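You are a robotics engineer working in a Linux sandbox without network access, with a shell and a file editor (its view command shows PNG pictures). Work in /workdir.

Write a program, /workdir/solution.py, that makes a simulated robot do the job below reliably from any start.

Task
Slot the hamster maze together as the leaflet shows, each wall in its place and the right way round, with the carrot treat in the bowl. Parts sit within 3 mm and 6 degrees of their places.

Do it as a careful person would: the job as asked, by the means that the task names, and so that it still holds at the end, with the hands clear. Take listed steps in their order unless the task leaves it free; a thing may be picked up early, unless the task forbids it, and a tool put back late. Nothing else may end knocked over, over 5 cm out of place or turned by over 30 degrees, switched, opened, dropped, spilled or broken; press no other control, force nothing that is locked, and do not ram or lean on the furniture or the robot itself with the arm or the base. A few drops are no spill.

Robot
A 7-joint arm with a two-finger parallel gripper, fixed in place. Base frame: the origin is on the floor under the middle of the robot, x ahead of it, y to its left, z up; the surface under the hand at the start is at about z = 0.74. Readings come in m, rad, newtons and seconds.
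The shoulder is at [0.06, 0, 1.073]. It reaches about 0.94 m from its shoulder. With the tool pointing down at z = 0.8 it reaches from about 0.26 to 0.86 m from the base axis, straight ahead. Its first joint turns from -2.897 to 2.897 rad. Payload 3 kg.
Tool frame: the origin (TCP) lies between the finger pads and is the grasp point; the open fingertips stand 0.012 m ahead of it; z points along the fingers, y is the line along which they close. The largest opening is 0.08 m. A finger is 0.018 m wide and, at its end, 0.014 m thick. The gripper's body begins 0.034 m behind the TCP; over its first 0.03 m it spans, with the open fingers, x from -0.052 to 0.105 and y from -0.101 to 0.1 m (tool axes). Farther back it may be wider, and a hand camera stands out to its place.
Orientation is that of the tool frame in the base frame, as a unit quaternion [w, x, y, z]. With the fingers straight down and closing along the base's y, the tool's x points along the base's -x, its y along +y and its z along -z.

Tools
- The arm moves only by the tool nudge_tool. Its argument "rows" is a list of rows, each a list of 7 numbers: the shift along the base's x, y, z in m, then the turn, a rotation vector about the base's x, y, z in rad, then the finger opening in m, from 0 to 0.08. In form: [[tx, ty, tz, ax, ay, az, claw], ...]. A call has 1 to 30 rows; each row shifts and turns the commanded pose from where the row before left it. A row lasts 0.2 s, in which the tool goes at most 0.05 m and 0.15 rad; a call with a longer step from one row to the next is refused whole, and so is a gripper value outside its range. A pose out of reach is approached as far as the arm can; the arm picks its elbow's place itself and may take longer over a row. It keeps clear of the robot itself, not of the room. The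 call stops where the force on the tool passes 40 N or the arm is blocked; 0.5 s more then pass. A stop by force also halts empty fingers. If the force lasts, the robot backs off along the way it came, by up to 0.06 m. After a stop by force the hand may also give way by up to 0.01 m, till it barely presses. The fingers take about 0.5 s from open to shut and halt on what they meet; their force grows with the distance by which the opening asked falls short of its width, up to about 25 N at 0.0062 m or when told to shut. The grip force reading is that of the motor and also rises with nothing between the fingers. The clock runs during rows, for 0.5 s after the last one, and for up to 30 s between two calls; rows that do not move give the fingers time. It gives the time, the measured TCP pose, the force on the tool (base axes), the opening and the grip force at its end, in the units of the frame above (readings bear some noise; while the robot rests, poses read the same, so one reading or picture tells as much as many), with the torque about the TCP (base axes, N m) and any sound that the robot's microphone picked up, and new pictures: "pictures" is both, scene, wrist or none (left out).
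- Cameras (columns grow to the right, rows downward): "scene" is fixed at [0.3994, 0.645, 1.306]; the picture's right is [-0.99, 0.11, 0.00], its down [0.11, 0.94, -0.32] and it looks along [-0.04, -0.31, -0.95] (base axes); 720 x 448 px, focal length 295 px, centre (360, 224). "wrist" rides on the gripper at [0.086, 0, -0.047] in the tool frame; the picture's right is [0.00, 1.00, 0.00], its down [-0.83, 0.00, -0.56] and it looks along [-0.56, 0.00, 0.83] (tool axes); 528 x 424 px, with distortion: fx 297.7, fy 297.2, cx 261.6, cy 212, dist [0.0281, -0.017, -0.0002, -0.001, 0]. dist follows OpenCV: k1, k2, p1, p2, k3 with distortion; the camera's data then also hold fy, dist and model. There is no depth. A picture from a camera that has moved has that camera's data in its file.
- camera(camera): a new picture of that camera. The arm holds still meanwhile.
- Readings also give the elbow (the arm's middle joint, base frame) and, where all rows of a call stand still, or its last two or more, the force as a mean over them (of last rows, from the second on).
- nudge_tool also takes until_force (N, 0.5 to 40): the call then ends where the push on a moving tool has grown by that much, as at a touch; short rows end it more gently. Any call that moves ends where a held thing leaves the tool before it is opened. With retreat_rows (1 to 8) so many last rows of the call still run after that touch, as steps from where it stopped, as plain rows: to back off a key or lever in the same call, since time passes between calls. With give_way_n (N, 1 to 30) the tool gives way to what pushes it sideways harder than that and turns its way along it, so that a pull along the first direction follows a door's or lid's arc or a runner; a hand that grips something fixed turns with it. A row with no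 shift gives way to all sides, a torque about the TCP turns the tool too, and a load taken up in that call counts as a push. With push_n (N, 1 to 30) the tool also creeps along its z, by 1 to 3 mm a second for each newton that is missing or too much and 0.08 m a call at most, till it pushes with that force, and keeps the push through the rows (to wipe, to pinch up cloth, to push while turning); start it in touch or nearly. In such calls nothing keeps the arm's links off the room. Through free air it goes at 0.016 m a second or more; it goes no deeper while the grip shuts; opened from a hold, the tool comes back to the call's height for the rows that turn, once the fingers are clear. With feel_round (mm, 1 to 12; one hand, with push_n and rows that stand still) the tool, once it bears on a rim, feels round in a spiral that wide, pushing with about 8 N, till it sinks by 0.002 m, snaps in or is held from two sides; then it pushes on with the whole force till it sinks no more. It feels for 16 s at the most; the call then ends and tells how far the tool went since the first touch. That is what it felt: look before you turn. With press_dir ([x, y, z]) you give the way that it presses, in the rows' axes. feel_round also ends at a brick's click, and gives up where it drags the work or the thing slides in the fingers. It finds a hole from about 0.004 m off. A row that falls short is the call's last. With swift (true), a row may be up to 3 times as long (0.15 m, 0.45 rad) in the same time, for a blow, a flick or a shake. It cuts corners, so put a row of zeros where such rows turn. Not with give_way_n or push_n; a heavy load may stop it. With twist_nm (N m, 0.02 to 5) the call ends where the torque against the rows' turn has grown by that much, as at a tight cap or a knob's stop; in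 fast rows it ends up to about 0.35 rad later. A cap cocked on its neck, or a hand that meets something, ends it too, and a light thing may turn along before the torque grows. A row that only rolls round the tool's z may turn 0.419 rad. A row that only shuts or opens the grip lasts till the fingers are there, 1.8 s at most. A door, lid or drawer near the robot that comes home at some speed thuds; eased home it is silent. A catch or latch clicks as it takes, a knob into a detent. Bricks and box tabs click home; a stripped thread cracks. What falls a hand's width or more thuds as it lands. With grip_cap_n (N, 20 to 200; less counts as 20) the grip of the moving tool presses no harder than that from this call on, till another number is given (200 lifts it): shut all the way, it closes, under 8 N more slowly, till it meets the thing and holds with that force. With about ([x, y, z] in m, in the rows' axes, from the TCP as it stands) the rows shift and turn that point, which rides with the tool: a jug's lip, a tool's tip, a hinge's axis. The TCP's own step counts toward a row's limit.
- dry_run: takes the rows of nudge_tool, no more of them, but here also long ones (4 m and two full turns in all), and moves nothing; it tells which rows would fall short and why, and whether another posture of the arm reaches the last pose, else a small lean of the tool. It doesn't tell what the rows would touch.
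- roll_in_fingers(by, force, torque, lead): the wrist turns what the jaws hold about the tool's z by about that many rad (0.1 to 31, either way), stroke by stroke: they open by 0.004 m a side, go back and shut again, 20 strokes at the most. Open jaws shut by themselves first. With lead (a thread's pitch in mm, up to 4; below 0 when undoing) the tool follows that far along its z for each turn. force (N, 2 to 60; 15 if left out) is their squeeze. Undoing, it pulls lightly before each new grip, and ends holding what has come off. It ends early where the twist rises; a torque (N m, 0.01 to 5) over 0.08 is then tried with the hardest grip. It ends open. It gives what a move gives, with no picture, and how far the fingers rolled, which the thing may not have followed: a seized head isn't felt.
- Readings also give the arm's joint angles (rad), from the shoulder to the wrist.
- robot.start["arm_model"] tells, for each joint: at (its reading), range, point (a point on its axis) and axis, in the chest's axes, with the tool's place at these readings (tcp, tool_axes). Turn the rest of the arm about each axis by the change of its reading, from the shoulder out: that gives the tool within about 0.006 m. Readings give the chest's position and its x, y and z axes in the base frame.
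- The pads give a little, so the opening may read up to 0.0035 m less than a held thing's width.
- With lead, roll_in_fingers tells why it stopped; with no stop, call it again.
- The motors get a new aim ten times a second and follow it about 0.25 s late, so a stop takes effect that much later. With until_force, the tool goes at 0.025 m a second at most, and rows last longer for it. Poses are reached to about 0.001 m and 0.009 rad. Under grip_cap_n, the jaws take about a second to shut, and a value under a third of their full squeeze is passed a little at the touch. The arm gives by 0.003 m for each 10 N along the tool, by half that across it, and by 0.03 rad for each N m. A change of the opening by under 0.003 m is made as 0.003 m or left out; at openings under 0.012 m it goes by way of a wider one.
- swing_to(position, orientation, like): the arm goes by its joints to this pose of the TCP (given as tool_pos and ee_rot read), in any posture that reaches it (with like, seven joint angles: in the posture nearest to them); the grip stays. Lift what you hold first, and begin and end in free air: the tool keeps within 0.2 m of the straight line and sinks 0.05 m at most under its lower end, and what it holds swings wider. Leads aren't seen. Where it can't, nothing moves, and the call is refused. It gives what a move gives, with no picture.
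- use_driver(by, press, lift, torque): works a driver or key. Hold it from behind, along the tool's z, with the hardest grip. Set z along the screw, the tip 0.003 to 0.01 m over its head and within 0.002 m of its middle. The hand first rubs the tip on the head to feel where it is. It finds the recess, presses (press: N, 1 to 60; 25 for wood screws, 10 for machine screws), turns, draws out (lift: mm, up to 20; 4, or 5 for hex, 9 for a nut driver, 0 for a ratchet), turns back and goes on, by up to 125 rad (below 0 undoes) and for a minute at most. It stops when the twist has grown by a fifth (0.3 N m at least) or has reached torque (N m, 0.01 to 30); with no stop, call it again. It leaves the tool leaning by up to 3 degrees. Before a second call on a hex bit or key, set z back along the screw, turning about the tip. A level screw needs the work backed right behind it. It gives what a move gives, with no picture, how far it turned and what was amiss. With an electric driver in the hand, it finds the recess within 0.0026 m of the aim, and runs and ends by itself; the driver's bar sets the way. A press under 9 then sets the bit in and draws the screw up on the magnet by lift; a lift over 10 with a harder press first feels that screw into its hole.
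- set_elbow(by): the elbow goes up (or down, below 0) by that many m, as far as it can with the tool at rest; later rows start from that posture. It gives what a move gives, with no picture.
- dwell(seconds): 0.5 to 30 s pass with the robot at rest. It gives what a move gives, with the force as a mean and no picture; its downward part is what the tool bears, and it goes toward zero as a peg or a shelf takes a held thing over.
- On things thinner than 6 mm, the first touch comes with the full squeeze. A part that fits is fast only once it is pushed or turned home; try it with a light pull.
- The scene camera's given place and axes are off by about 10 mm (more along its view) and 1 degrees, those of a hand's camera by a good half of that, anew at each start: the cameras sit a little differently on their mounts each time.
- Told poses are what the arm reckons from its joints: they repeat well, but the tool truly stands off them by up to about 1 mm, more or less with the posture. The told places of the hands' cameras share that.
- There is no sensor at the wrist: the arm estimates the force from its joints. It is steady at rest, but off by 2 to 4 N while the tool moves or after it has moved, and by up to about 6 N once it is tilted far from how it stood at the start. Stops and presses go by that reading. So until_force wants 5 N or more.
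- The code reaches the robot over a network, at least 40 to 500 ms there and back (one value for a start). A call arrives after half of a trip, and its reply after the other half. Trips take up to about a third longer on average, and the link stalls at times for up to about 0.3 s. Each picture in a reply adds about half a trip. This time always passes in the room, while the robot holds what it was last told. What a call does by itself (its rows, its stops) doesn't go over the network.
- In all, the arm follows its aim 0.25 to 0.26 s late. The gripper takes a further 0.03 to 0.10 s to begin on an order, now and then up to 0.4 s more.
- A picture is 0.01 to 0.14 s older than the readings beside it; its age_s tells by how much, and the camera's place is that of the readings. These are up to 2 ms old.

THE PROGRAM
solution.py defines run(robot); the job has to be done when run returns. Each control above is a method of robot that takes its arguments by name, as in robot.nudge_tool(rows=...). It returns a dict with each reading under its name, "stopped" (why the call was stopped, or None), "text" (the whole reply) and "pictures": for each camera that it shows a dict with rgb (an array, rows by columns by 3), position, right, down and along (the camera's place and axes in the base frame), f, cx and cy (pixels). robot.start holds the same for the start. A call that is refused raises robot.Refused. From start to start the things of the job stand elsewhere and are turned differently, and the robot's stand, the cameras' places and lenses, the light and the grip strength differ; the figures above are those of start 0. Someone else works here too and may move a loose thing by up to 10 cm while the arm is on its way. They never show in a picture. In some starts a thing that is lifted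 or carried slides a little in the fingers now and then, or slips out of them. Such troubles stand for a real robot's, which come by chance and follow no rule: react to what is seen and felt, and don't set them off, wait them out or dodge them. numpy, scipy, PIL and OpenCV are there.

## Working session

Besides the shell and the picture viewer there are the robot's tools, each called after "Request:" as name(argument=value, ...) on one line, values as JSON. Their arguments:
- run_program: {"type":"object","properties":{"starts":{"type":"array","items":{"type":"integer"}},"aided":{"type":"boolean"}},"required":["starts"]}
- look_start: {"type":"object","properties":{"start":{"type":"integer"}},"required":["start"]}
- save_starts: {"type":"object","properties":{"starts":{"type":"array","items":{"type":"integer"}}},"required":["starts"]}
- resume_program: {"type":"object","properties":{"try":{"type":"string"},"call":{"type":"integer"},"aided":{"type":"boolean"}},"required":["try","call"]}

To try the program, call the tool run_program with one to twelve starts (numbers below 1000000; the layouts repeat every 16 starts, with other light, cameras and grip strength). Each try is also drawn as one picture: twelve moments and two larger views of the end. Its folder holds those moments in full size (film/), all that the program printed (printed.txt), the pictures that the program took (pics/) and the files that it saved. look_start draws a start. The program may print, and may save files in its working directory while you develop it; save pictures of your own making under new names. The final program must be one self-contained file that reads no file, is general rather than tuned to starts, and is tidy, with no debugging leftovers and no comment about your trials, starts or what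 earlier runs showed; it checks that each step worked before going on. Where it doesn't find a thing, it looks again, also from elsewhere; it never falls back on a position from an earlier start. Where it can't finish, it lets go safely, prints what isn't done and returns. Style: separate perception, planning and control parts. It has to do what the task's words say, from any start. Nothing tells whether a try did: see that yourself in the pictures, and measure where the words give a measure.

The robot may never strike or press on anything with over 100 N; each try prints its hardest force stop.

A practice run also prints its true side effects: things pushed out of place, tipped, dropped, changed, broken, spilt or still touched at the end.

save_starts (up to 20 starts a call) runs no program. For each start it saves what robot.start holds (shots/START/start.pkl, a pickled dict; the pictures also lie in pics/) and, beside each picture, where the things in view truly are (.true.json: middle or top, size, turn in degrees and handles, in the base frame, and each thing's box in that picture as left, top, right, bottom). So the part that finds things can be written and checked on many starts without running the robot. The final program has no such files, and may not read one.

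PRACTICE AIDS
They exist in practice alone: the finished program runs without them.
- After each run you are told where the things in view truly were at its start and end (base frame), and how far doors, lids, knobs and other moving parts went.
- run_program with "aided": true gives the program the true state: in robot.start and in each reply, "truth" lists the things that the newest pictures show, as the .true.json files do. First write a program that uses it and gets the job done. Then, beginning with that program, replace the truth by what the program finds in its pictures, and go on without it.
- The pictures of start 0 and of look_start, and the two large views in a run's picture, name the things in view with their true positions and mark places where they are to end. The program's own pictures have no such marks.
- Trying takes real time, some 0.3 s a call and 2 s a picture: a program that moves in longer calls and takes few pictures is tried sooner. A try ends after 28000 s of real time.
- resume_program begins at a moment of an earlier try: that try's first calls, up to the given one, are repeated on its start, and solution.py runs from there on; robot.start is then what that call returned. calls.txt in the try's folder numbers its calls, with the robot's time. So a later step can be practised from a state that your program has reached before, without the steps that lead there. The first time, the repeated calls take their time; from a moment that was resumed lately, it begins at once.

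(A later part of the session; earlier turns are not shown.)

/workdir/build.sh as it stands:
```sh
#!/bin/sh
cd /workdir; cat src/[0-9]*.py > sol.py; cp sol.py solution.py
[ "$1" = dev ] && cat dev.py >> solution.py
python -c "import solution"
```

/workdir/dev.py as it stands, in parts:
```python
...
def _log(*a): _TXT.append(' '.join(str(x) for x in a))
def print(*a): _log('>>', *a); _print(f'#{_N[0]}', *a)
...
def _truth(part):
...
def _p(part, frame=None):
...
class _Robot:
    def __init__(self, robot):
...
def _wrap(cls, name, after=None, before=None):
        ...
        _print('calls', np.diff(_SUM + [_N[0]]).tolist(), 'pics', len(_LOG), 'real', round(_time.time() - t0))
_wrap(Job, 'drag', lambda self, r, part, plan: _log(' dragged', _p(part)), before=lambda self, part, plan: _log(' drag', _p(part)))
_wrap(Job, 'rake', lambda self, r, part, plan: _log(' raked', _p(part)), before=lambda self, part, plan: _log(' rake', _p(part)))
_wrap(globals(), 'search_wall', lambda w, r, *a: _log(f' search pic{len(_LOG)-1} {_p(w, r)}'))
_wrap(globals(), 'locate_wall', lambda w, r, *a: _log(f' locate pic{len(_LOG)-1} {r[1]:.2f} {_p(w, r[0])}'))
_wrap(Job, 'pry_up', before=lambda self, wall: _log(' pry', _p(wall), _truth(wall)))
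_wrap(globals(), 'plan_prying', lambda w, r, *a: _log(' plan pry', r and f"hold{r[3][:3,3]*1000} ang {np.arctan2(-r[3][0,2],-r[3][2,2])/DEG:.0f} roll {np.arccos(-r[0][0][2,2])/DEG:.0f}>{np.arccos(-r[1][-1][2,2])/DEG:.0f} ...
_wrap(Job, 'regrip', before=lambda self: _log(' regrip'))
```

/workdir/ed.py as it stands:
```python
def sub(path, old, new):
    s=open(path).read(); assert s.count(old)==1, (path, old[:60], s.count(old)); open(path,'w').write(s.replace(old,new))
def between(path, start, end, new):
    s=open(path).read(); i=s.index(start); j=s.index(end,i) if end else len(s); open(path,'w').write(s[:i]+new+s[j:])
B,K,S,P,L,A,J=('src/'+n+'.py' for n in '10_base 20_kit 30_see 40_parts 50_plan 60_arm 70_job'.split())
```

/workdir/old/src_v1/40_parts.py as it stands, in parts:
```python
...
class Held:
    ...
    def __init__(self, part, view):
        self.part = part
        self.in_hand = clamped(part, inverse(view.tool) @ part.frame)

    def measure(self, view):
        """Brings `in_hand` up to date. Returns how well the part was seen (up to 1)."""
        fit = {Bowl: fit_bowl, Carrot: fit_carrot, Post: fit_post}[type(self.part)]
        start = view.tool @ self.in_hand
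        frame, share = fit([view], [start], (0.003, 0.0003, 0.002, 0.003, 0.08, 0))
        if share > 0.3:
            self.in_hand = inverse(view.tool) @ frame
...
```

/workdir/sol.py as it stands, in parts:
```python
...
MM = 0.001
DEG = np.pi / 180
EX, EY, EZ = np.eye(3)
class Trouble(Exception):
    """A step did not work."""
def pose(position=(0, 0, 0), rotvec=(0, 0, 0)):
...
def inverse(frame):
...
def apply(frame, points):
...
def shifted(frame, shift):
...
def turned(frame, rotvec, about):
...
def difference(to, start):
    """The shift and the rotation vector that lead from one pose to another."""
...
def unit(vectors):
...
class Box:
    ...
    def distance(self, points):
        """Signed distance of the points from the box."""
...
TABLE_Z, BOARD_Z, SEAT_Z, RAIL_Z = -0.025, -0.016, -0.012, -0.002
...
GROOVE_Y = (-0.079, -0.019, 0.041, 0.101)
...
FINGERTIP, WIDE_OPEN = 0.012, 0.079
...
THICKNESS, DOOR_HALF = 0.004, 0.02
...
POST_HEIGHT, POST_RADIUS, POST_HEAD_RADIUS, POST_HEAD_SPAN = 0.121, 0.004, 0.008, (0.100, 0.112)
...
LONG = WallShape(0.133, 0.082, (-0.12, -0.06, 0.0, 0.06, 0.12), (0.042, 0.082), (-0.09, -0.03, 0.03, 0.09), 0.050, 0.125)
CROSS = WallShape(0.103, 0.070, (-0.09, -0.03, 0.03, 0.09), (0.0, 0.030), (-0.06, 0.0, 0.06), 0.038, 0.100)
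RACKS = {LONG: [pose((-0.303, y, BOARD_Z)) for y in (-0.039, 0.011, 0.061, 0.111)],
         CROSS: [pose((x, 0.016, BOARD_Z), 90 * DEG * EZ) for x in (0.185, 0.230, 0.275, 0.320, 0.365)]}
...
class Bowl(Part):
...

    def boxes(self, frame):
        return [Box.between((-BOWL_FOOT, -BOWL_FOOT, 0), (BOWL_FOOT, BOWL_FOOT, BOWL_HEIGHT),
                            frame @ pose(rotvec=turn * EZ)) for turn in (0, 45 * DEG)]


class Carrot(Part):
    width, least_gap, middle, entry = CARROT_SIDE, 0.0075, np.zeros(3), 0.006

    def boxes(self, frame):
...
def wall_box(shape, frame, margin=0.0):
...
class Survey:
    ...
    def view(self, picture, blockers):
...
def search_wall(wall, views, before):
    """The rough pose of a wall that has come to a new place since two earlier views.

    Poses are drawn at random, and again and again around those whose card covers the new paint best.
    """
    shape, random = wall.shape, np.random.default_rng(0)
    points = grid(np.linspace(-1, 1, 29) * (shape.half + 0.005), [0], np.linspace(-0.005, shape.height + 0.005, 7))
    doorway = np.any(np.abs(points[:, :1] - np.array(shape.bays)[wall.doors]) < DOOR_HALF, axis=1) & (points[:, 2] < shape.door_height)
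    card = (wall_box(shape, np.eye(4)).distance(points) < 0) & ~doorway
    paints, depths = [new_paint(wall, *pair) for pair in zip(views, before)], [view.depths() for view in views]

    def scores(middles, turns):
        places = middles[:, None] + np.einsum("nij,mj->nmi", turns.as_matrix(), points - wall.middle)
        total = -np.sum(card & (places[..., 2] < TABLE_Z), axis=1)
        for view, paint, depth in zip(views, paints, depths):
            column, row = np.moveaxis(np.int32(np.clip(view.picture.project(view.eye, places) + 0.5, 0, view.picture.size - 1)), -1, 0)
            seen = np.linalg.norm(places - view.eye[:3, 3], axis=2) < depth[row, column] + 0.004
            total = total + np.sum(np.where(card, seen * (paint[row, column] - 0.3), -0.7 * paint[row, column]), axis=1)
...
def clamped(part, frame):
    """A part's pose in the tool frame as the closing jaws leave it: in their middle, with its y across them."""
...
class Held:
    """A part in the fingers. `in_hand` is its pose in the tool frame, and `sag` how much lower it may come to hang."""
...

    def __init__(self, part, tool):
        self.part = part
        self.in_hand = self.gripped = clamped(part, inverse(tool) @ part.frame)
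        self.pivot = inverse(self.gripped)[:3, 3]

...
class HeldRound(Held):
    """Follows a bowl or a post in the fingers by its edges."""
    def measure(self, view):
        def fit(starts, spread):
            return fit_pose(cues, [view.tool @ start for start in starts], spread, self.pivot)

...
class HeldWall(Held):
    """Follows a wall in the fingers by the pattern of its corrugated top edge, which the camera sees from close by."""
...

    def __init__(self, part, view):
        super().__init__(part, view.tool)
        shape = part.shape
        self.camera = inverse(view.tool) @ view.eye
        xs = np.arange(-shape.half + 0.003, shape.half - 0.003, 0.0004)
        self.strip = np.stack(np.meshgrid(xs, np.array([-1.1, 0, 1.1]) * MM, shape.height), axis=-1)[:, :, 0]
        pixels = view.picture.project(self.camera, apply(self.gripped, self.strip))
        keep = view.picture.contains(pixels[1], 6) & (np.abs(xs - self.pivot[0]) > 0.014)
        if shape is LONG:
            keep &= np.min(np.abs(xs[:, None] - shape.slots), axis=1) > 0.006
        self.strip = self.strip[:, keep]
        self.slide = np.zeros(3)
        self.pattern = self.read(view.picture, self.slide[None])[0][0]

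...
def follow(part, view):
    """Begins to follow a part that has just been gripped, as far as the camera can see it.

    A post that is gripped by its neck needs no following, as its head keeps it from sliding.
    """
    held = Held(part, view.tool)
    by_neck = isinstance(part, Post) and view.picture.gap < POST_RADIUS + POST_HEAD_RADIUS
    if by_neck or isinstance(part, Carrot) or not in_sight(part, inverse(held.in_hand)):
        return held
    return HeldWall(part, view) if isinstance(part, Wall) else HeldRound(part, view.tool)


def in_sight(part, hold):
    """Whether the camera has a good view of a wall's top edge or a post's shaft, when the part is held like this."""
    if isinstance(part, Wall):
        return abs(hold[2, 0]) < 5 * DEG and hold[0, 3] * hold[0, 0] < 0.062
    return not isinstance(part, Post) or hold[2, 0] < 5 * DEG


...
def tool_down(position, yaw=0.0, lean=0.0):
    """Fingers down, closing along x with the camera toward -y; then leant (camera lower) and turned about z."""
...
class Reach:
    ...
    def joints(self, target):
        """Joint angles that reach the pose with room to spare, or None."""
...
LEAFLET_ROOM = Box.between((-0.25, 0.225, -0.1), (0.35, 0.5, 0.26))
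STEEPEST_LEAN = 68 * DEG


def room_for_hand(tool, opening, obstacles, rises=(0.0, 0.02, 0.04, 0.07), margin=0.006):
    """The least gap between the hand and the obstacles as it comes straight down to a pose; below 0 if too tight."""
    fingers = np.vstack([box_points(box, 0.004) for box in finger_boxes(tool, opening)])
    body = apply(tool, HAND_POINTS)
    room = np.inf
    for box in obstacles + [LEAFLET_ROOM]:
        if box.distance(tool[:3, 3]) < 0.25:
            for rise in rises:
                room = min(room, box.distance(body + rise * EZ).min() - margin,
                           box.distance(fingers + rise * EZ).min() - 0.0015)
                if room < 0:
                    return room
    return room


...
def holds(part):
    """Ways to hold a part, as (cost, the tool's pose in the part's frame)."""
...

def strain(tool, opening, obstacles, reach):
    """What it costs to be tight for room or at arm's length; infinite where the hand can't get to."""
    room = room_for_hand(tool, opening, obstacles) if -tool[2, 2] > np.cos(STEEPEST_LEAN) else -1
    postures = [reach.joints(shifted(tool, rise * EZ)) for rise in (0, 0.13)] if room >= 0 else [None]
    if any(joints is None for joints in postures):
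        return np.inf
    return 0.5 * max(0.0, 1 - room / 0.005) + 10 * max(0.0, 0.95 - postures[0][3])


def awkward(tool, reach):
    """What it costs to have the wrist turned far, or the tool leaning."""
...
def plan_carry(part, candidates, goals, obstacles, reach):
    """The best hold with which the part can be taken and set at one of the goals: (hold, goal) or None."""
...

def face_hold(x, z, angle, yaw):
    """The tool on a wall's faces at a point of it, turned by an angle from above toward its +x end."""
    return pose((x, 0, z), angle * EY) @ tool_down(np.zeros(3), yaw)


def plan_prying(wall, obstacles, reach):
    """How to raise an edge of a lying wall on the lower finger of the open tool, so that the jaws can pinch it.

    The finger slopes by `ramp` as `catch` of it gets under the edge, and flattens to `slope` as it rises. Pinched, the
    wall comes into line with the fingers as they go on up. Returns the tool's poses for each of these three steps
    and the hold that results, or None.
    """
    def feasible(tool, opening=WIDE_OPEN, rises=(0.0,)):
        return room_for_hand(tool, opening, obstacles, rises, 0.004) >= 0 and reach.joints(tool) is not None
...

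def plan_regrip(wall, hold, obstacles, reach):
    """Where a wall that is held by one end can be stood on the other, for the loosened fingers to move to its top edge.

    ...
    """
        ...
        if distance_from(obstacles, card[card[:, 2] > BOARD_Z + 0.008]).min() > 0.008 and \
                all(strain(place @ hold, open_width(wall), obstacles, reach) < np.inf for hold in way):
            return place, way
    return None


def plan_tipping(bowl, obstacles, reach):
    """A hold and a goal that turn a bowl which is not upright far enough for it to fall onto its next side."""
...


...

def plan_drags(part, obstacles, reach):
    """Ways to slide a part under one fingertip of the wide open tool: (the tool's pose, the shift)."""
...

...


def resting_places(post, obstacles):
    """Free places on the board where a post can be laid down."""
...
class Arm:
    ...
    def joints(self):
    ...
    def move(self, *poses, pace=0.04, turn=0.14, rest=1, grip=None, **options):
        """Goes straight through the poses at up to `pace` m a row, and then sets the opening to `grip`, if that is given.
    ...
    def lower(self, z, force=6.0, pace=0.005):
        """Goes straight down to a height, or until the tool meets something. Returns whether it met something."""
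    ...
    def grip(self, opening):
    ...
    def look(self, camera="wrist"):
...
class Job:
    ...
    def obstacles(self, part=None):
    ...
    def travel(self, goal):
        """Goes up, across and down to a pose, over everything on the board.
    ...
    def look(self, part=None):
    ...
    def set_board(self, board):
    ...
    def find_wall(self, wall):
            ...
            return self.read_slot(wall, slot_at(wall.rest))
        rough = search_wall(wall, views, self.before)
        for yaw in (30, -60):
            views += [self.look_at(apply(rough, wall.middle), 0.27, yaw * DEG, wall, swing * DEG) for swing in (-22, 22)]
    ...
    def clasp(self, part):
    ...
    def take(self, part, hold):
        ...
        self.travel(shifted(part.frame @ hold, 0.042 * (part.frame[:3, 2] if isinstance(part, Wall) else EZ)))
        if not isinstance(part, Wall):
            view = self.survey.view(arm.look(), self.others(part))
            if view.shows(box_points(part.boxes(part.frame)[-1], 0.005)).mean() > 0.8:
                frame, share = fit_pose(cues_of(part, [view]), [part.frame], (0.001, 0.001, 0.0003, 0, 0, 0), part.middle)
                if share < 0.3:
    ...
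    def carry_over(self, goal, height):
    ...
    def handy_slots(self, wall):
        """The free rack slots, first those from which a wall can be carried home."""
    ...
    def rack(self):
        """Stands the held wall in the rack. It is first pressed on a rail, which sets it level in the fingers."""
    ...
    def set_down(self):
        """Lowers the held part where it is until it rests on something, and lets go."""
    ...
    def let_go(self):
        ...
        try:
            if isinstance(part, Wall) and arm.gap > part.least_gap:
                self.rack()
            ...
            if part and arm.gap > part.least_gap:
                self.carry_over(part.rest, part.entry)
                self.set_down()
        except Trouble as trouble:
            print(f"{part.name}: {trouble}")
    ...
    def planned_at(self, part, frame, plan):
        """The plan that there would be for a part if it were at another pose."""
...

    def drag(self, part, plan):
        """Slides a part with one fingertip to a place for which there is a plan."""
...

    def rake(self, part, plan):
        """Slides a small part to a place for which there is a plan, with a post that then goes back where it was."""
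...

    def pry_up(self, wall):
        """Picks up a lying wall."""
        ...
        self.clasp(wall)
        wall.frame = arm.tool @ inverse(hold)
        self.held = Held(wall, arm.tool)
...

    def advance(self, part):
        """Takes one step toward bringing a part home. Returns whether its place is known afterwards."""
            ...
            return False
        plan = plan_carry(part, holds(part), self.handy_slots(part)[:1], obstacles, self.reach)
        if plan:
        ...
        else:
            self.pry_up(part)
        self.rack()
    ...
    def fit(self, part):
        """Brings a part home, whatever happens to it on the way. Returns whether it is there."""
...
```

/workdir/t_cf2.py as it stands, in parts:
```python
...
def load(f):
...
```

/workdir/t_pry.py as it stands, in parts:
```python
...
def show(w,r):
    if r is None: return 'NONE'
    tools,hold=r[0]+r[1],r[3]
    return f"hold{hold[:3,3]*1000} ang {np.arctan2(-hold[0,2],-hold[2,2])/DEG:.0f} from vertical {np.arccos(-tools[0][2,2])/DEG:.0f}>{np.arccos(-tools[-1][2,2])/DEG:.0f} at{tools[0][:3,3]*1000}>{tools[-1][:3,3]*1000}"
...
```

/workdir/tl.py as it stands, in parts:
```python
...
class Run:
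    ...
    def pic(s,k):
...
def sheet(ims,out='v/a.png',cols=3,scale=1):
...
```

```bash
cd /workdir
cat > d_pry.py <<'E'

def _diag(self):
    wall = next(p for p in self.parts if p not in self.done); arm = self.arm
    edge = np.array([-0.4476, 0.036, -0.002]); catch = 0.011; ramp = 62
    def tool(ramp, gap, shift):
        t = pose(edge + shift) @ pose(rotvec=-(90 - ramp) * DEG * EY) @ tool_down(np.zeros(3), np.pi)
        side = np.sign(t[2, 1])
        return t @ pose((0, side * gap / 2, catch - FINGERTIP))
    arm.opening = gap = (0.004 + catch * np.sin(ramp * DEG) + 0.0025) / np.cos(ramp * DEG)
    under = tool(ramp, gap, 0.003 * EX); beside = shifted(under, -0.016 * EX)
    self.travel(shifted(beside, 0.04 * EZ))
    arm.move(beside, under, pace=0.008, until_force=8); arm.look(); print(arm.gap, arm.tool[:3, 3] * 1000, _truth(wall))
    arm.grip(0.0); arm.look(); print(arm.gap, arm.force, _truth(wall))
    arm.move(shifted(arm.aim, (0.005, 0, 0.05)), pace=0.02, rest=0); arm.look(); print(arm.gap, arm.tool[:3, 3] * 1000, _truth(wall))
    arm.move(shifted(arm.aim, (0.1, 0, 0.19)), pace=0.03, rest=0); arm.look(); print(arm.gap, arm.tool[:3, 3] * 1000, _truth(wall))
Job.build = _diag
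E
python mkres.py 024_start123 139 d_pry.py
```

```text
024_start123 [1, 1, 1, 1, 0, 0, 0, 0, 0, 0, 0, 0, 0]
```

Request:
resume_program(try="024_start123", call=139, aided=true)

```text
start 123: the program ran to its end; ended at 261 s after 6 calls; force stops 0; side effects: none; picture: runs/032_start123/film.png
truly, at the start (base frame, m): green long wall middle [0.317, 0.566, 0.79], turned -45.0 degrees; yellow long wall middle [0.388, 0.637, 0.79], turned -45.0 degrees; blue long wall middle [0.282, 0.531, 0.79], turned -45.0 degrees; brown long wall middle [0.353, 0.602, 0.79], turned -45.0 degrees; brown cross wall middle [0.698, 0.193, 0.784], turned -45.0 degrees; red cross wall middle [0.762, 0.129, 0.784], turned -45.0 degrees; white cross wall middle [0.666, 0.225, 0.784], turned -45.0 degrees; pink cross wall middle [0.73, 0.161, 0.784], turned -45.0 degrees; brown cross wall middle [0.793, 0.098, 0.784], turned -45.0 degrees; green marker post middle [0.192, 0.522, 0.809], turned -45.0 degrees; red marker post middle [0.235, 0.479, 0.809], turned -45.0 degrees; treat bowl middle [0.256, 0.433, 0.762], turned -34.0 degrees; carrot treat middle [0.477, 0.153, 0.756], turned -30.0 degrees; maze floor middle [0.524, 0.344, 0.757], turned -45.0 degrees
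truly, at the end (base frame, m): green long wall middle [0.371, 0.58, 0.765], turned -45.0 degrees; yellow long wall middle [0.388, 0.637, 0.79], turned -45.0 degrees; blue long wall middle [0.553, 0.373, 0.794], turned -45.0 degrees; brown long wall middle [0.595, 0.416, 0.794], turned -45.0 degrees; brown cross wall middle [0.698, 0.193, 0.784], turned -45.0 degrees; red cross wall middle [0.762, 0.129, 0.784], turned -45.0 degrees; white cross wall middle [0.666, 0.225, 0.784], turned -45.0 degrees; pink cross wall middle [0.73, 0.161, 0.784], turned -45.0 degrees; brown cross wall middle [0.793, 0.098, 0.784], turned -45.0 degrees; green marker post middle [0.192, 0.522, 0.809], turned -45.0 degrees; red marker post middle [0.235, 0.479, 0.809], turned -45.0 degrees; treat bowl middle [0.553, 0.247, 0.766], turned -113.0 degrees; hamster maze work board middle [0.5, 0.349, 0.752], turned -45.0 degrees; maze floor middle [0.524, 0.344, 0.757], turned -45.0 degrees
#142 0.035 [-430.8   35.5    6.5] TRUE c[-312.5   53.6   -0. ] yaw 0 tilt 90 z[-2.  2.]
#144 0.0206 [-0.6  0.1  0. ] TRUE c[-306.8   53.6    1. ] yaw 0 tilt 90 z[-2.  4.]
#145 it slipped out of the fingers
#145 Not in place: green long wall, yellow long wall, white cross wall, red cross wall, brown cross wall, brown cross wall, pink cross wall, red post, green post.
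calls [] pics 2 real 15
```

```bash
cd /workdir; cut -c1-200 runs/032_start123/log.txt | grep -v '>>'; python - <<'E'
from t_cf2 import *
R=load('runs/032_start123')
sheet([cv2.resize(R.pic(k).rgb[200:,100:420],None,fx=1.8,fy=1.8) for k in (0,1)],cols=2,scale=1)
E
```

```text
   #140 nudge t254 at[-446.8   35.5   46. ] off[-1.  -0.5 -1. ] [-0.2  0.2 -0.1] F[-0.1  0.9  0.5] gap 35.0 q3 0.47 
   #141 nudge t258 at[-430.8   35.5    6.5] off[-0.9 -0.5 -0.5] [-0.2  0.2 -0.1] F[-0.6  0.1 -0.2] gap 35.0 q3 0.45 
   #143 nudge t259 at[-430.8   35.3    6.4] off[-1.  -0.7 -0.6] [-0. -0. -0.] F[-0.6 -0.   0.1] gap 20.6 q3 0.45 
   #145 nudge t261 at[-426.    35.4   56.3] off[-1.1 -0.6 -0.7] [-0.2  0.2 -0.1] F[0.3 0.8 0.4] gap 0.0 q3 0.47 row 4: the held thing left the tool; the comm
```

View /workdir/v/a.png

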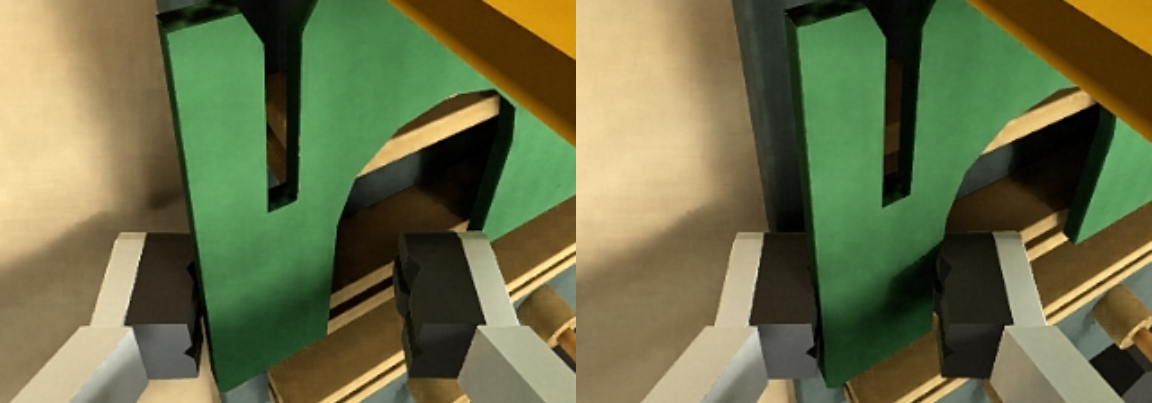

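```bash
cd /workdir; python - <<'E'
from ed import *
between(L,"def plan_prying","def plan_regrip",'''def plan_pinch(wall, obstacles, reach):
    """How to pinch a lying wall at an edge that has room beneath it.

    The fingers slope by `ramp`. The lower one gets `catch` of its length under the edge and the upper one just clears
    the face, so that the wall can't slide away as they shut. It comes into line with them as they rise.
    Returns the opening, the tool's poses before and after shutting, and the hold that results, or None.
    """
    def feasible(tool, opening, rises=(0.0,)):
        return room_for_hand(tool, opening, obstacles, rises, 0.003) >= 0 and reach.joints(tool) is not None

    shape, up = wall.shape, wall.frame[:3, 1] * np.sign(wall.frame[2, 1])
    edges = [(abs(x) / 0.1, x, shape.height, 0.0, shape.height) for x in shape.bays + shape.slots]
    edges += [(1 + abs(z) / 20, side * shape.half, shape.height / 2 + z * MM, side * 90 * DEG, 2 * shape.half)
              for side, z in product((-1, 1), range(-24, 25, 6))]
    candidates = product(edges, (90 * DEG, -90 * DEG), np.array([0, 15, -15, 30, -30]) * DEG,
                         np.array([35, 45, 55, 62]) * DEG, np.array([15, 12, 9]) * MM)
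    for (_, x, z, angle, span), yaw, lean, ramp, catch in sorted(
            candidates, key=lambda c: c[0][0] + abs(c[2]) / (15 * DEG) + c[3] / (10 * DEG) + 0.03 / c[4]):
        hold = face_hold(x, z, angle + lean, yaw) @ pose((catch - FINGERTIP) * EZ)
        inward = (wall.frame @ face_hold(x, z, angle, yaw))[:3, 2]
        edge, axis = apply(wall.frame, (x, 0, z)) - up * THICKNESS / 2, np.cross(up, inward)
        skew, ahead = ramp + np.arcsin(inward[2]), unit(inward * (1, 1, 0))
        bite = (catch + THICKNESS * np.sin(skew)) / np.cos(skew)
        if not 0 <= skew < 64 * DEG or wall.in_doorway(apply(inverse(wall.frame), edge + bite * inward), 0.003):
            continue
        opening = (THICKNESS + 0.003 + catch * np.sin(skew)) / np.cos(skew) + 0.008 * np.cos(skew)
        under = shifted(turned(shifted(wall.frame @ hold, up * (opening - THICKNESS) / 2), skew * axis, edge), 0.003 * ahead)
        beside = shifted(under, -(0.009 + catch * np.cos(ramp)) * ahead)
        if feasible(under, opening) and feasible(under, 0.7 * opening) and feasible(beside, opening, (0.0, 0.02, 0.04, 0.07)):
            rising = [shifted(under, span * (inward - pose(rotvec=share * skew * axis)[:3, :3] @ inward)) for share in np.arange(1, 6) / 5]
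            if all(feasible(tool, THICKNESS) for tool in rising):
                return opening, [beside, under], rising, hold
    return None


''')
sub(K,'''    def boxes(self, frame):
        return [wall_box(self.shape, frame)]
''','''    def boxes(self, frame):
        return [wall_box(self.shape, frame)]

    def in_doorway(self, points, margin=0.0):
        beside = np.abs(points[..., :1] - np.array(self.shape.bays)[self.doors])
        return np.any(beside < DOOR_HALF + margin, axis=-1) & (points[..., 2] < self.shape.door_height + margin)
''')
sub(P,'''    doorway = np.any(np.abs(points[:, :1] - np.array(shape.bays)[wall.doors]) < DOOR_HALF, axis=1) & (points[:, 2] < shape.door_height)
    card = (wall_box(shape, np.eye(4)).distance(points) < 0) & ~doorway
''','''    card = (wall_box(shape, np.eye(4)).distance(points) < 0) & ~wall.in_doorway(points)
''')
between(J,"    def pry_up","        wall.frame = arm.tool @ inverse(hold)",'''    def pinch_up(self, wall):
        """Picks up a lying wall."""
        arm, plan = self.arm, plan_pinch(wall, self.obstacles(wall), self.reach)
        if not plan:
            raise Trouble(f"the {wall.name} can't be reached")
        arm.opening, reaching, rising, hold = plan
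        self.latest = {}
        self.travel(shifted(reaching[0], 0.04 * EZ))
        miss = difference(arm.aim, self.look(wall).tool)[0]
        if arm.move(*(shifted(tool, miss) for tool in reaching), pace=0.008, until_force=8):
            raise Trouble(f"the fingers met something at the {wall.name}")
        arm.grip(0.0)
        arm.move(*rising, pace=0.03)
        self.clasp(wall)
''')
sub(J,"self.pry_up(part)","self.pinch_up(part)")
between('dev.py',"_wrap(Job, 'pry_up'","_wrap(Job, 'regrip'",'''_wrap(Job, 'pinch_up', before=lambda self, wall: _log(' pinch', _p(wall), _truth(wall)))
_wrap(globals(), 'plan_pinch', lambda w, r, *a: r and _log(' plan pinch', f"hold{r[3][:3,3]*1000} ang {np.arctan2(-r[3][0,2],-r[3][2,2])/DEG:.0f} roll {np.arccos(-r[1][0][2,2])/DEG:.0f} open {r[0]*1000:.0f} at{r[1][1][:3,3]*1000}"))
''')
sub('t_pry.py',"tools,hold=r[0]+r[1],r[3]","tools,hold=r[1]+r[2],r[3]")
sub('t_pry.py',"plan_prying","plan_pinch")
E
cat > d_pry.py <<'E'

def _diag(self):
    wall = next(p for p in self.parts if p not in self.done); arm = self.arm
    arm.opening, a, way, hold = plan_pinch(wall, self.obstacles(wall), self.reach)
    self.travel(shifted(a[0], 0.04 * EZ))
    arm.move(*a, pace=0.008, until_force=8); arm.look(); print(arm.gap, arm.tool[:3, 3] * 1000, _truth(wall))
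    arm.grip(0.0); arm.look(); print(arm.gap, _truth(wall))
    for t in way:
        try: arm.move(t, pace=0.03, rest=0)
        except Trouble as e: print(e)
        arm.look(); print(arm.gap, arm.tool[:3, 3] * 1000, _truth(wall))
    wall.frame = arm.tool @ inverse(hold); print(_p(wall))
Job.build = _diag
E
./build.sh; python t_pry.py;python mkres.py 024_start123 139 d_pry.py
```

```text
brown cross wall NONE 3.0
green long wall hold[-133.    0.   53.] ang -90 from vertical 28>28 at[-440.75   66.02    7.86]>[-284.99   66.33  242.89] 1.5
024_start123 [1, 1, 1, 1, 0, 0, 0, 0, 0, 0, 0, 0, 0]
```

Request:
resume_program(try="024_start123", call=139, aided=true)

```text
start 123: the program ran to its end; ended at 270 s after 15 calls; force stops 1, the hardest at 40 N; side effects: none; picture: runs/033_start123/film.png
truly, at the start (base frame, m): green long wall middle [0.317, 0.566, 0.79], turned -45.0 degrees; yellow long wall middle [0.388, 0.637, 0.79], turned -45.0 degrees; blue long wall middle [0.282, 0.531, 0.79], turned -45.0 degrees; brown long wall middle [0.353, 0.602, 0.79], turned -45.0 degrees; brown cross wall middle [0.698, 0.193, 0.784], turned -45.0 degrees; red cross wall middle [0.762, 0.129, 0.784], turned -45.0 degrees; white cross wall middle [0.666, 0.225, 0.784], turned -45.0 degrees; pink cross wall middle [0.73, 0.161, 0.784], turned -45.0 degrees; brown cross wall middle [0.793, 0.098, 0.784], turned -45.0 degrees; green marker post middle [0.192, 0.522, 0.809], turned -45.0 degrees; red marker post middle [0.235, 0.479, 0.809], turned -45.0 degrees; treat bowl middle [0.256, 0.433, 0.762], turned -34.0 degrees; carrot treat middle [0.477, 0.153, 0.756], turned -30.0 degrees; maze floor middle [0.524, 0.344, 0.757], turned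 -45.0 degrees
truly, at the end (base frame, m): green long wall middle [0.361, 0.583, 0.765], turned -45.0 degrees; yellow long wall middle [0.39, 0.636, 0.79], turned -45.0 degrees; blue long wall middle [0.555, 0.372, 0.794], turned -45.0 degrees; brown long wall middle [0.597, 0.414, 0.794], turned -45.0 degrees; brown cross wall middle [0.699, 0.191, 0.784], turned -45.0 degrees; red cross wall middle [0.763, 0.127, 0.784], turned -45.0 degrees; white cross wall middle [0.668, 0.223, 0.784], turned -45.0 degrees; pink cross wall middle [0.731, 0.159, 0.784], turned -45.0 degrees; brown cross wall middle [0.795, 0.096, 0.784], turned -45.0 degrees; green marker post middle [0.194, 0.521, 0.809], turned -45.0 degrees; red marker post middle [0.237, 0.478, 0.809], turned -45.0 degrees; treat bowl middle [0.555, 0.245, 0.766], turned -113.0 degrees; carrot treat middle [0.555, 0.244, 0.765], turned -45.0 degrees; hamster maze work board middle [0.501, 0.347, 0.752], turned -45.0 degrees; maze floor middle [0.526, 0.343, 0.757], turned -45.0 degrees; leaflet middle [0.767, 0.503, 0.873], turned -40.0 degrees
#142 0.041 [-426.8   66.5    7.7] TRUE c[-311.8   52.9   -0. ] yaw 0 tilt 90 z[-2.  2.]
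#144 0.0155 TRUE c[-299.    52.9   -0. ] yaw -1 tilt 90 z[-2.  2.]
#146 0.0 [-419.1   66.7   63. ] TRUE c[-284.2   53.6   -0. ] yaw 0 tilt 90 z[-2.  2.]
#148 0.0 [-400.8   66.9  117.4] TRUE c[-284.2   53.6   -0. ] yaw 0 tilt 90 z[-2.  2.]
#150 0.0 [-371.3   67.3  166.8] TRUE c[-284.2   53.6   -0. ] yaw 0 tilt 90 z[-2.  2.]
#152 0.0 [-331.6   67.5  208. ] TRUE c[-284.2   53.6   -0. ] yaw 0 tilt 90 z[-2.  2.]
#154 0.0 [-283.8   67.   240.7] TRUE c[-284.2   53.6   -0. ] yaw 0 tilt 90 z[-2.  2.]
#154 c[-222.9   53.8  122.6] yaw -1.1 roll -90.9 pitch 62.7
#154 Not in place: green long wall, yellow long wall, white cross wall, red cross wall, brown cross wall, brown cross wall, pink cross wall, red post, green post.
calls [] pics 7 real 24
```

```bash
cd /workdir; cat > d_pry.py <<'E'

def _diag(self):
    wall = next(p for p in self.parts if p not in self.done); arm = self.arm
    edge = np.array([-0.4476, 0.081, -0.002]); catch = 0.0125; ramp = 58
    def tool(ramp, gap, shift):
        t = pose(edge + shift) @ pose(rotvec=-(90 - ramp) * DEG * EY) @ tool_down(np.zeros(3), 0)
        side = np.sign(t[2, 1])
        return t @ pose((0, side * gap / 2, catch - FINGERTIP))
    arm.opening = gap = (0.004 + catch * np.sin(ramp * DEG)) / np.cos(ramp * DEG)
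    under = tool(ramp, gap, 0.004 * EX + 0.003 * EZ); beside = shifted(under, -0.016 * EX)
    print(room_for_hand(tool(ramp, gap, 0.004 * EX), gap, self.obstacles(wall), (0,), 0))
    self.travel(shifted(beside, 0.04 * EZ))
    arm.move(beside, under, pace=0.008, until_force=8)
    print(arm.lower(under[2, 3] - 0.006, 5, 0.001)); arm.look(); print(arm.gap, arm.tool[:3, 3] * 1000, _truth(wall))
    arm.grip(0.0); arm.look(); print(arm.gap, arm.force, _truth(wall))
    for step in ((0, 0, .015), (0.004, 0, .04), (0.03, 0, .08), (0.08, 0, .1)):
        try: arm.move(shifted(arm.aim, step), pace=0.02, rest=0)
        except Trouble as e: print(e)
        arm.look(); print(arm.gap, arm.tool[:3, 3] * 1000, _truth(wall))
Job.build = _diag
E
python mkres.py 024_start123 139 d_pry.py
```

```text
024_start123 [1, 1, 1, 1, 0, 0, 0, 0, 0, 0, 0, 0, 0]
```

Request:
resume_program(try="024_start123", call=139, aided=true)

```text
start 123: the program ran to its end; ended at 275 s after 16 calls; force stops 0; side effects: maze long0 is still touched; picture: runs/034_start123/film.png
truly, at the start (base frame, m): green long wall middle [0.317, 0.566, 0.79], turned -45.0 degrees; yellow long wall middle [0.388, 0.637, 0.79], turned -45.0 degrees; blue long wall middle [0.282, 0.531, 0.79], turned -45.0 degrees; brown long wall middle [0.353, 0.602, 0.79], turned -45.0 degrees; brown cross wall middle [0.698, 0.193, 0.784], turned -45.0 degrees; red cross wall middle [0.762, 0.129, 0.784], turned -45.0 degrees; white cross wall middle [0.666, 0.225, 0.784], turned -45.0 degrees; pink cross wall middle [0.73, 0.161, 0.784], turned -45.0 degrees; brown cross wall middle [0.793, 0.098, 0.784], turned -45.0 degrees; green marker post middle [0.192, 0.522, 0.809], turned -45.0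 degrees; red marker post middle [0.235, 0.479, 0.809], turned -45.0 degrees; treat bowl middle [0.256, 0.433, 0.762], turned -34.0 degrees; carrot treat middle [0.477, 0.153, 0.756], turned -30.0 degrees; maze floor middle [0.524, 0.344, 0.757], turned -45.0 degrees
truly, at the end (base frame, m): green long wall middle [0.424, 0.52, 0.997], turned -45.0 degrees; yellow long wall middle [0.388, 0.637, 0.79], turned -45.0 degrees; blue long wall middle [0.553, 0.373, 0.794], turned -45.0 degrees; brown long wall middle [0.595, 0.416, 0.794], turned -45.0 degrees; brown cross wall middle [0.698, 0.193, 0.784], turned -45.0 degrees; red cross wall middle [0.762, 0.129, 0.784], turned -45.0 degrees; white cross wall middle [0.666, 0.225, 0.784], turned -45.0 degrees; pink cross wall middle [0.73, 0.161, 0.784], turned -45.0 degrees; brown cross wall middle [0.793, 0.098, 0.784], turned -45.0 degrees; treat bowl middle [0.553, 0.247, 0.766], turned -113.0 degrees; hamster maze work board middle [0.5, 0.349, 0.752], turned -45.0 degrees; maze floor middle [0.524, 0.344, 0.757], turned -45.0 degrees
#139 -7.918740996588902e-05
#144 True
#145 0.0281 [-442.7   73.7    5.4] TRUE c[-314.6   52.9   -0. ] yaw 0 tilt 91 z[-2.  3.]
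#147 0.0095 [1.3 1.5 4.1] TRUE c[-309.7   53.6    1. ] yaw 0 tilt 91 z[-3.  5.]
#149 0.0095 [-443.    73.9   20.2] TRUE c[-310.4   52.9   13. ] yaw 0 tilt 91 z[ 9. 16.]
#151 0.0095 [-438.9   74.2   60.2] TRUE c[-305.4   53.6   53. ] yaw 0 tilt 91 z[49. 56.]
#153 0.0095 [-409.2   74.2  139.9] TRUE c[-275.7   53.5  132. ] yaw 0 tilt 91 z[129. 135.]
#155 0.0095 [-328.3   73.8  239.9] TRUE c[-195.1   53.5  232. ] yaw 0 tilt 91 z[229. 235.]
#155 Not in place: green long wall, yellow long wall, white cross wall, red cross wall, brown cross wall, brown cross wall, pink cross wall, red post, green post.
calls [] pics 6 real 28
```

```bash
cd /workdir
cp -r src old/src_ctx8a
python - <<'E'
from ed import *
between(L,"def face_hold","def plan_tipping",'''def edge_holds(wall):
    """Ways to hold a lying wall by two edges, as (cost, the tool's pose in the wall's frame, the width between the edges).

    The fingers go on an end and in the doorway next to it, or on the top and the foot of a wall that is low enough.
    At an end without a doorway, the tool is rolled so that a corner of one fingertip dips into the last slit.
    """
    shape, up, grips = wall.shape, np.sign(wall.frame[2, 1]), []
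    leg, tab = shape.half - shape.bays[-1] - DOOR_HALF, shape.half - shape.slots[-1] - THICKNESS / 2
    for side, door in ((-1, wall.doors[0]), (1, wall.doors[-1])):
        if door:
            grips += [(0, side * (shape.half - leg / 2), z, 0, 0, leg) for z in np.arange(0.004, shape.door_height - 0.027, 0.004)]
        grips += [(2 + abs(z) / 10 + (30 - roll) / 8, side * (shape.half - 0.007), np.mean(shape.slot_span) + z * MM, 0, side * roll, tab)
                  for z, roll in product(range(-15, 16, 3), (30, 26, 22, 18))
                  if np.sign(np.mean(shape.slot_span) - shape.height / 2) * z * MM > 0.011 - np.ptp(shape.slot_span) / 2]
    if shape.height < WIDE_OPEN - 0.006:
        grips += [(1 + abs(x) / 0.1, x, shape.height / 2, 90, 0, shape.height) for x in np.arange(-0.096, 0.1, 0.012)
                  if not wall.in_doorway(x * EX, -0.002)]
    face = pose(up * THICKNESS / 2 * EY, -up * 90 * DEG * EX)
    return [(cost + abs(lean) / 10, shifted(face, (x, 0, z)) @ pose(-EZ * max(0.002, (width / 2 + 0.008) * np.sin(abs(roll) * DEG)), roll * DEG * EY)
             @ tool_down(np.zeros(3), (yaw + turn) * DEG, lean * DEG) @ pose(-FINGERTIP * EZ), width)
            for (cost, x, z, yaw, roll, width), turn, lean in product(grips, (0, 180), (0, -8, 8))]


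def edge_opening(width):
    return min(width + 0.016, WIDE_OPEN)


def trestle_places(wall):
    """Poses for a lying wall on top of the full cross rack, or of the maze's long walls, with its top edge jutting out."""
    if wall.shape is LONG:
        edges = [pose((RACKS[CROSS][2][0, 3], -CROSS.half, BOARD_Z + CROSS.height))]
    else:
        edges = [pose((side * (LONG.half + 0.02), np.mean(GROOVE_Y), SEAT_Z + LONG.height), side * 90 * DEG * EZ) for side in (-1, 1)]
    over = pose(rotvec=np.pi * (wall.frame[2, 1] < 0) * EZ)
    return [edge @ pose(THICKNESS / 2 * EZ, 90 * DEG * EX) @ over @ pose(-wall.shape.height * EZ) for edge in edges]


def plan_lifting(wall, places, obstacles, reach):
    """The best way to lift a lying wall by its edges to one of the places: (hold, width, place) or None."""
    for _, hold, width in sorted(edge_holds(wall), key=lambda item: item[0] + awkward(wall.frame @ item[1], reach)):
        if strain(wall.frame @ hold, edge_opening(width), obstacles, reach, 0.002) < np.inf:
            for place in places:
                if strain(shifted(place, 0.004 * EZ) @ hold, width + 0.009, obstacles, reach, 0.002) < np.inf:
                    return hold, width, place
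    return None


def plan_pinch(wall, obstacles, reach):
    """How to take a lying wall by its faces, where its top edge is high enough up for the tool to be nearly in line with it.

    Returns the tool's pose as the jaws shut, and the hold that results as it rises, or None.
    """
    up = wall.frame[:3, 1] * np.sign(wall.frame[2, 1])
    for skew, x, yaw in product(np.arange(24, 41, 4) * DEG, sorted(wall.shape.bays + wall.shape.slots, key=abs), (90, -90)):
        hold = tool_down((x, 0, wall.shape.height - 0.008), yaw * DEG)
        tool = wall.frame @ hold
        tool = shifted(turned(tool, skew * np.cross(up, tool[:3, 2]), tool[:3, 3]), 0.002 * up)
        if strain(tool, PINCH_OPENING, obstacles, reach, rises=(0.0, 0.02, 0.04)) < np.inf:
            return tool, hold
    return None


''')
sub(L,'''def strain(tool, opening, obstacles, reach):''','''def strain(tool, opening, obstacles, reach, margin=0.006):''')
sub(L,"room = room_for_hand(tool, opening, obstacles) if","room = room_for_hand(tool, opening, obstacles, margin) if")
sub(L,"rises=(0.0, 0.02, 0.04, 0.07), margin=0.006):","margin):")
sub(L,"            for rise in rises:","            for rise in (0.0, 0.02, 0.04, 0.07):")
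sub(L,", rises=(0.0, 0.02, 0.04)) < np.inf",") < np.inf")
sub(L,"STEEPEST_LEAN = 68 * DEG\n","STEEPEST_LEAN, PINCH_OPENING = 68 * DEG, 0.04\n")
between(L,"def plan_drags","def resting_places","")
between(J,"    def drag(self","    def rake(self","")
between(J,"    def pinch_up","    def advance",'''    def lay_on_trestle(self, wall):
        """Lifts a lying wall by its edges onto the standing walls, where it can be taken by its faces."""
        arm, obstacles, self.latest = self.arm, self.obstacles(wall), {}
        places = [self.survey.floor @ place if wall.shape is CROSS else place for place in trestle_places(wall)]
        places = [place for place in places if self.planned_at(wall, place, lambda wall: plan_pinch(wall, obstacles, self.reach))]
        plan = plan_lifting(wall, places, obstacles, self.reach)
        if not plan:
            raise Trouble(f"the {wall.name} can't be reached")
        hold, width, place = plan
        arm.opening, tool = edge_opening(width), wall.frame @ hold
        self.travel(shifted(tool, 0.04 * EZ))
        tool = shifted(tool, difference(arm.aim, self.look(wall).tool)[0])
        arm.move(shifted(tool, 0.008 * EZ), pace=0.01, rest=0)
        arm.lower(tool[2, 3] - 0.006, 5.0, pace=0.001)
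        arm.grip(0.0)
        if abs(arm.gap - width) > 0.005:
            raise Trouble(f"the {wall.name} is not in the fingers")
        self.held = Held(wall, inverse(hold))
        arm.move(shifted(arm.aim, 0.02 * EZ), pace=0.008, rest=0)
        self.carry_over(place, 0.0)
        self.set_down()
        wall.frame = self.look_over(wall, [], place)

    def pinch(self, wall, tool, hold):
        """Takes a lying wall by its faces. It comes into line with the fingers as they rise."""
        arm, self.latest = self.arm, {}
        arm.opening = PINCH_OPENING
        self.travel(shifted(tool, 0.04 * wall.frame[:3, 2]))
        if arm.move(tool, pace=0.01, until_force=6):
            raise Trouble(f"the fingers met something at the {wall.name}")
        arm.grip(0.0)
        arm.move(shifted(tool, (0.01 + wall.shape.height * -tool[2, 2]) * EZ), pace=0.01)
        self.clasp(wall)
        self.held = Held(wall, inverse(hold))

''')
between(J,'''        plan = plan_carry(part, holds(part), self.handy_slots''','''    def fit(''','''        if plan := plan_carry(part, holds(part), self.handy_slots(part)[:1], obstacles, self.reach):
            self.take(part, plan[0])
        elif plan := plan_pinch(part, obstacles, self.reach):
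            self.pinch(part, *plan)
        else:
            self.lay_on_trestle(part)
            return part.frame is not None
        self.rack()
        return True

''')
between(J,'''        rough = search_wall(wall, views, self.before)''','''        for yaw in (30, -60):''','''        return self.look_over(wall, views, search_wall(wall, views, self.before))

    def look_over(self, wall, views, rough):
        """The pose of a wall that is near a rough pose, from these views and closer ones, or None."""
''')
sub(J,"            if isinstance(part, Wall) and arm.gap > part.least_gap:","            if isinstance(part, Wall) and part.least_gap < arm.gap < 1.5 * part.width:")
sub(J,"""                self.carry_over(part.rest, part.entry)
                self.set_down()
        except""","""                if not isinstance(part, Wall):
                    self.carry_over(part.rest, part.entry)
                self.set_down()
        except""")
sub(P,'''    def __init__(self, part, tool):
        self.part = part
        self.in_hand = self.gripped = clamped(part, inverse(tool) @ part.frame)
''','''    def __init__(self, part, in_hand):
        self.part = part
        self.in_hand = self.gripped = in_hand
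''')
sub(P,'''    def __init__(self, part, view):
        super().__init__(part, view.tool)
''','''    def __init__(self, part, in_hand, view):
        super().__init__(part, in_hand)
''')
between(P,"    held = Held(part, view.tool)","def in_sight",'''    in_hand = clamped(part, inverse(view.tool) @ part.frame)
    by_neck = isinstance(part, Post) and view.picture.gap < POST_RADIUS + POST_HEAD_RADIUS
    if by_neck or isinstance(part, Carrot) or not in_sight(part, inverse(in_hand)):
        return Held(part, in_hand)
    return HeldWall(part, in_hand, view) if isinstance(part, Wall) else HeldRound(part, in_hand)


''')
sub('dev.py',"_wrap(Job, 'drag', lambda self, r, part, plan: _log(' dragged', _p(part)), before=lambda self, part, plan: _log(' drag', _p(part)))\n","")
between('dev.py',"_wrap(Job, 'pinch_up'",None,'''_wrap(Job, 'pinch', before=lambda self, wall, tool, hold: _log(' pinch', _p(wall), _truth(wall), f"hold{hold[:3,3]*1000} roll {np.arccos(-tool[2,2])/DEG:.0f}"))
_wrap(Job, 'lay_on_trestle', before=lambda self, wall: _log(' trestle', _p(wall), _truth(wall)))
_wrap(globals(), 'plan_lifting', lambda w, r, *a: _log(' plan lift', r and f"hold{r[0][:3,3]*1000} width {r[1]*1000:.0f} tilt {np.arccos(abs(r[0][1,2]))/DEG:.0f} to {_p(w, r[2])}"))
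''')
E
grep -n "room_for_hand\|Held(" src/*.py
cat > t_pry.py <<'E'
from t_cf2 import *
class Rb: pass
def job_at(name, call):
    d=pickle.load(open(f'runs/{name}/log.pkl','rb')); rb=Rb(); rb.start=pickle.load(open(f'shots/{int(name.split("start")[1].split("_")[0])%16}/start.pkl','rb')); rb.start.update(d['start'])
    J=Job(rb); J.set_board(d['survey']['board']); J.survey=Rb(); J.survey.floor=np.eye(4)
    for p,(f,rest,done) in zip(J.parts,d['state'][call]['frames']):
        p.frame,p.rest=f,rest
        if done: J.done.append(p)
    return J
def lift(J,w):
    ob=J.obstacles(w)
    places=[p for p in trestle_places(w) if J.planned_at(w,p,lambda w: plan_pinch(w,ob,J.reach))]
    r=plan_lifting(w,places,ob,J.reach)
    return len(places), r
def show(w,r): return r and f"hold{(r[0][:3,3]*1000).round()} width {r[1]*1000:.0f} tilt {np.arccos(min(1,abs(r[0][1,2])))/DEG:.0f} to {(apply(r[2],w.middle)*1000).round()}"
if __name__=='__main__':
  for name,call in (('024_start121',248),('024_start123',139)):
    J=job_at(name,call); w=next(p for p in J.parts if p not in J.done); t=time.time()
    n,r=lift(J,w); print(w.name,(apply(w.frame,w.middle)*1000).round(),n,show(w,r),round(time.time()-t,1))
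    if r:
        t,h=J.planned_at(w,r[2],lambda w: plan_pinch(w,J.obstacles(w),J.reach)); print(h[:3,3],np.arccos(-t[2,2])/DEG,t[:3,3]*1000,J.reach.joints(t))
E
./build.sh; python t_pry.py
```

```text
src/40_parts.py:513:        return Held(part, in_hand)
src/50_plan.py:117:def room_for_hand(tool, opening, obstacles, margin):
src/50_plan.py:233:    room = room_for_hand(tool, opening, obstacles, margin) if -tool[2, 2] > np.cos(STEEPEST_LEAN) else -1
src/70_job.py:458:        self.held = Held(wall, inverse(hold))
src/70_job.py:474:        self.held = Held(wall, inverse(hold))
brown cross wall [187.  28.   3.] 1 hold[-100.   -8.   15.] width 11 tilt 22 to [-118.   11.   72.] 2.0
[0.   0.   0.06] 58.00000000000001 [-145.   11.   74.] [ 1.14  0.7   0.    1.79 -0.96  1.33 -2.2 ]
green long wall [-314.   53.    0.] 1 hold[-122.  -12.   20.] width 23 tilt 0 to [275. -62.  56.] 0.4
[0.   0.   0.07] 58.00000000000001 [275. -95.  58.] [ 0.03  0.51  0.    2.18  2.08  0.73 -1.1 ]
```

```bash
cd /workdir; cat d_one.py dc.py dev_wall.py d2.py; python mkres.py 024_start123 139 d_one.py dc.py
```

```text
def _few(self):
    self.prepare()
    for part in [p for p in self.parts if p not in self.done][:COUNT]:
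        ok = self.fit(part); print('fit', part.name, ok, _truth(part))
        if not ok: break
        self.done.append(part)
Job.build = _few
COUNT = 1

def _wall_build(self):
    self.prepare()
    for (x, y, z, rx, rz), part in zip(DROPS, [p for p in self.parts if p not in self.done and isinstance(p, Wall)]):
        frame = pose((x * MM, y * MM, z * MM), rz * DEG * EZ) @ part.frame @ pose(rotvec=rx * DEG * EX) @ inverse(pose(part.frame[:3, 3])) if False else \
            pose((x * MM, y * MM, z * MM), (rz * DEG + np.arctan2(part.frame[1, 0], part.frame[0, 0])) * EZ) @ pose(rotvec=rx * DEG * EX)
        self.before = self.overview(part); b = len(_LOG)
        plan = plan_carry(part, [(c, h) for c, h in holds(part) if in_sight(part, h)], [frame], self.obstacles(part), self.reach)
        if not plan: print('no plan for drop', part.name); continue
        try:
            self.take(part, plan[0]); self.travel(plan[1] @ inverse(self.held.in_hand))
            self.arm.opening = 0.03; self.arm.move(rest=3)
        except Trouble as t: print('drop:', t)
        self.held = None; part.frame = frame
        self.arm.move(at_height(self.arm.aim, max(self.arm.aim[2, 3], .22)))
        print(f'DROP {part.name} call {_N[0]} before {b-2}')
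        AFTER(self, part)
def _just_look(self, part):
    frame, part.frame = part.frame, None
    self.overview(part); part.frame = frame
    t = min([t for t in self.arm.robot.last['truth'] if all(w in t['name'] for w in part.name.split())], key=lambda t: np.linalg.norm(apply(inverse(self.arm.frame), t['centre']) - frame[:3, 3]))
    c = apply(inverse(self.arm.frame), t['centre']); print(_truth(part)); part.frame = None
    for yaw, swing in ((30, -22), (30, 22)): self.look_at(c, 0.27, yaw * DEG, part, swing * DEG)
    print('pics', len(_LOG) - 4)
AFTER = _just_look
Job.build = _wall_build
DROPS=[(-290,-20,95,0,2),(-120,20,90,3,5),(-260,75,80,2,-3),(-20,-20,90,-2,0),(205,10,75,0,3),(150,20,85,2,4),(250,16,70,-2,0),(300,16,70,3,5),(60,10,90,0,10)]
024_start123 [1, 1, 1, 1, 0, 0, 0, 0, 0, 0, 0, 0, 0]
```

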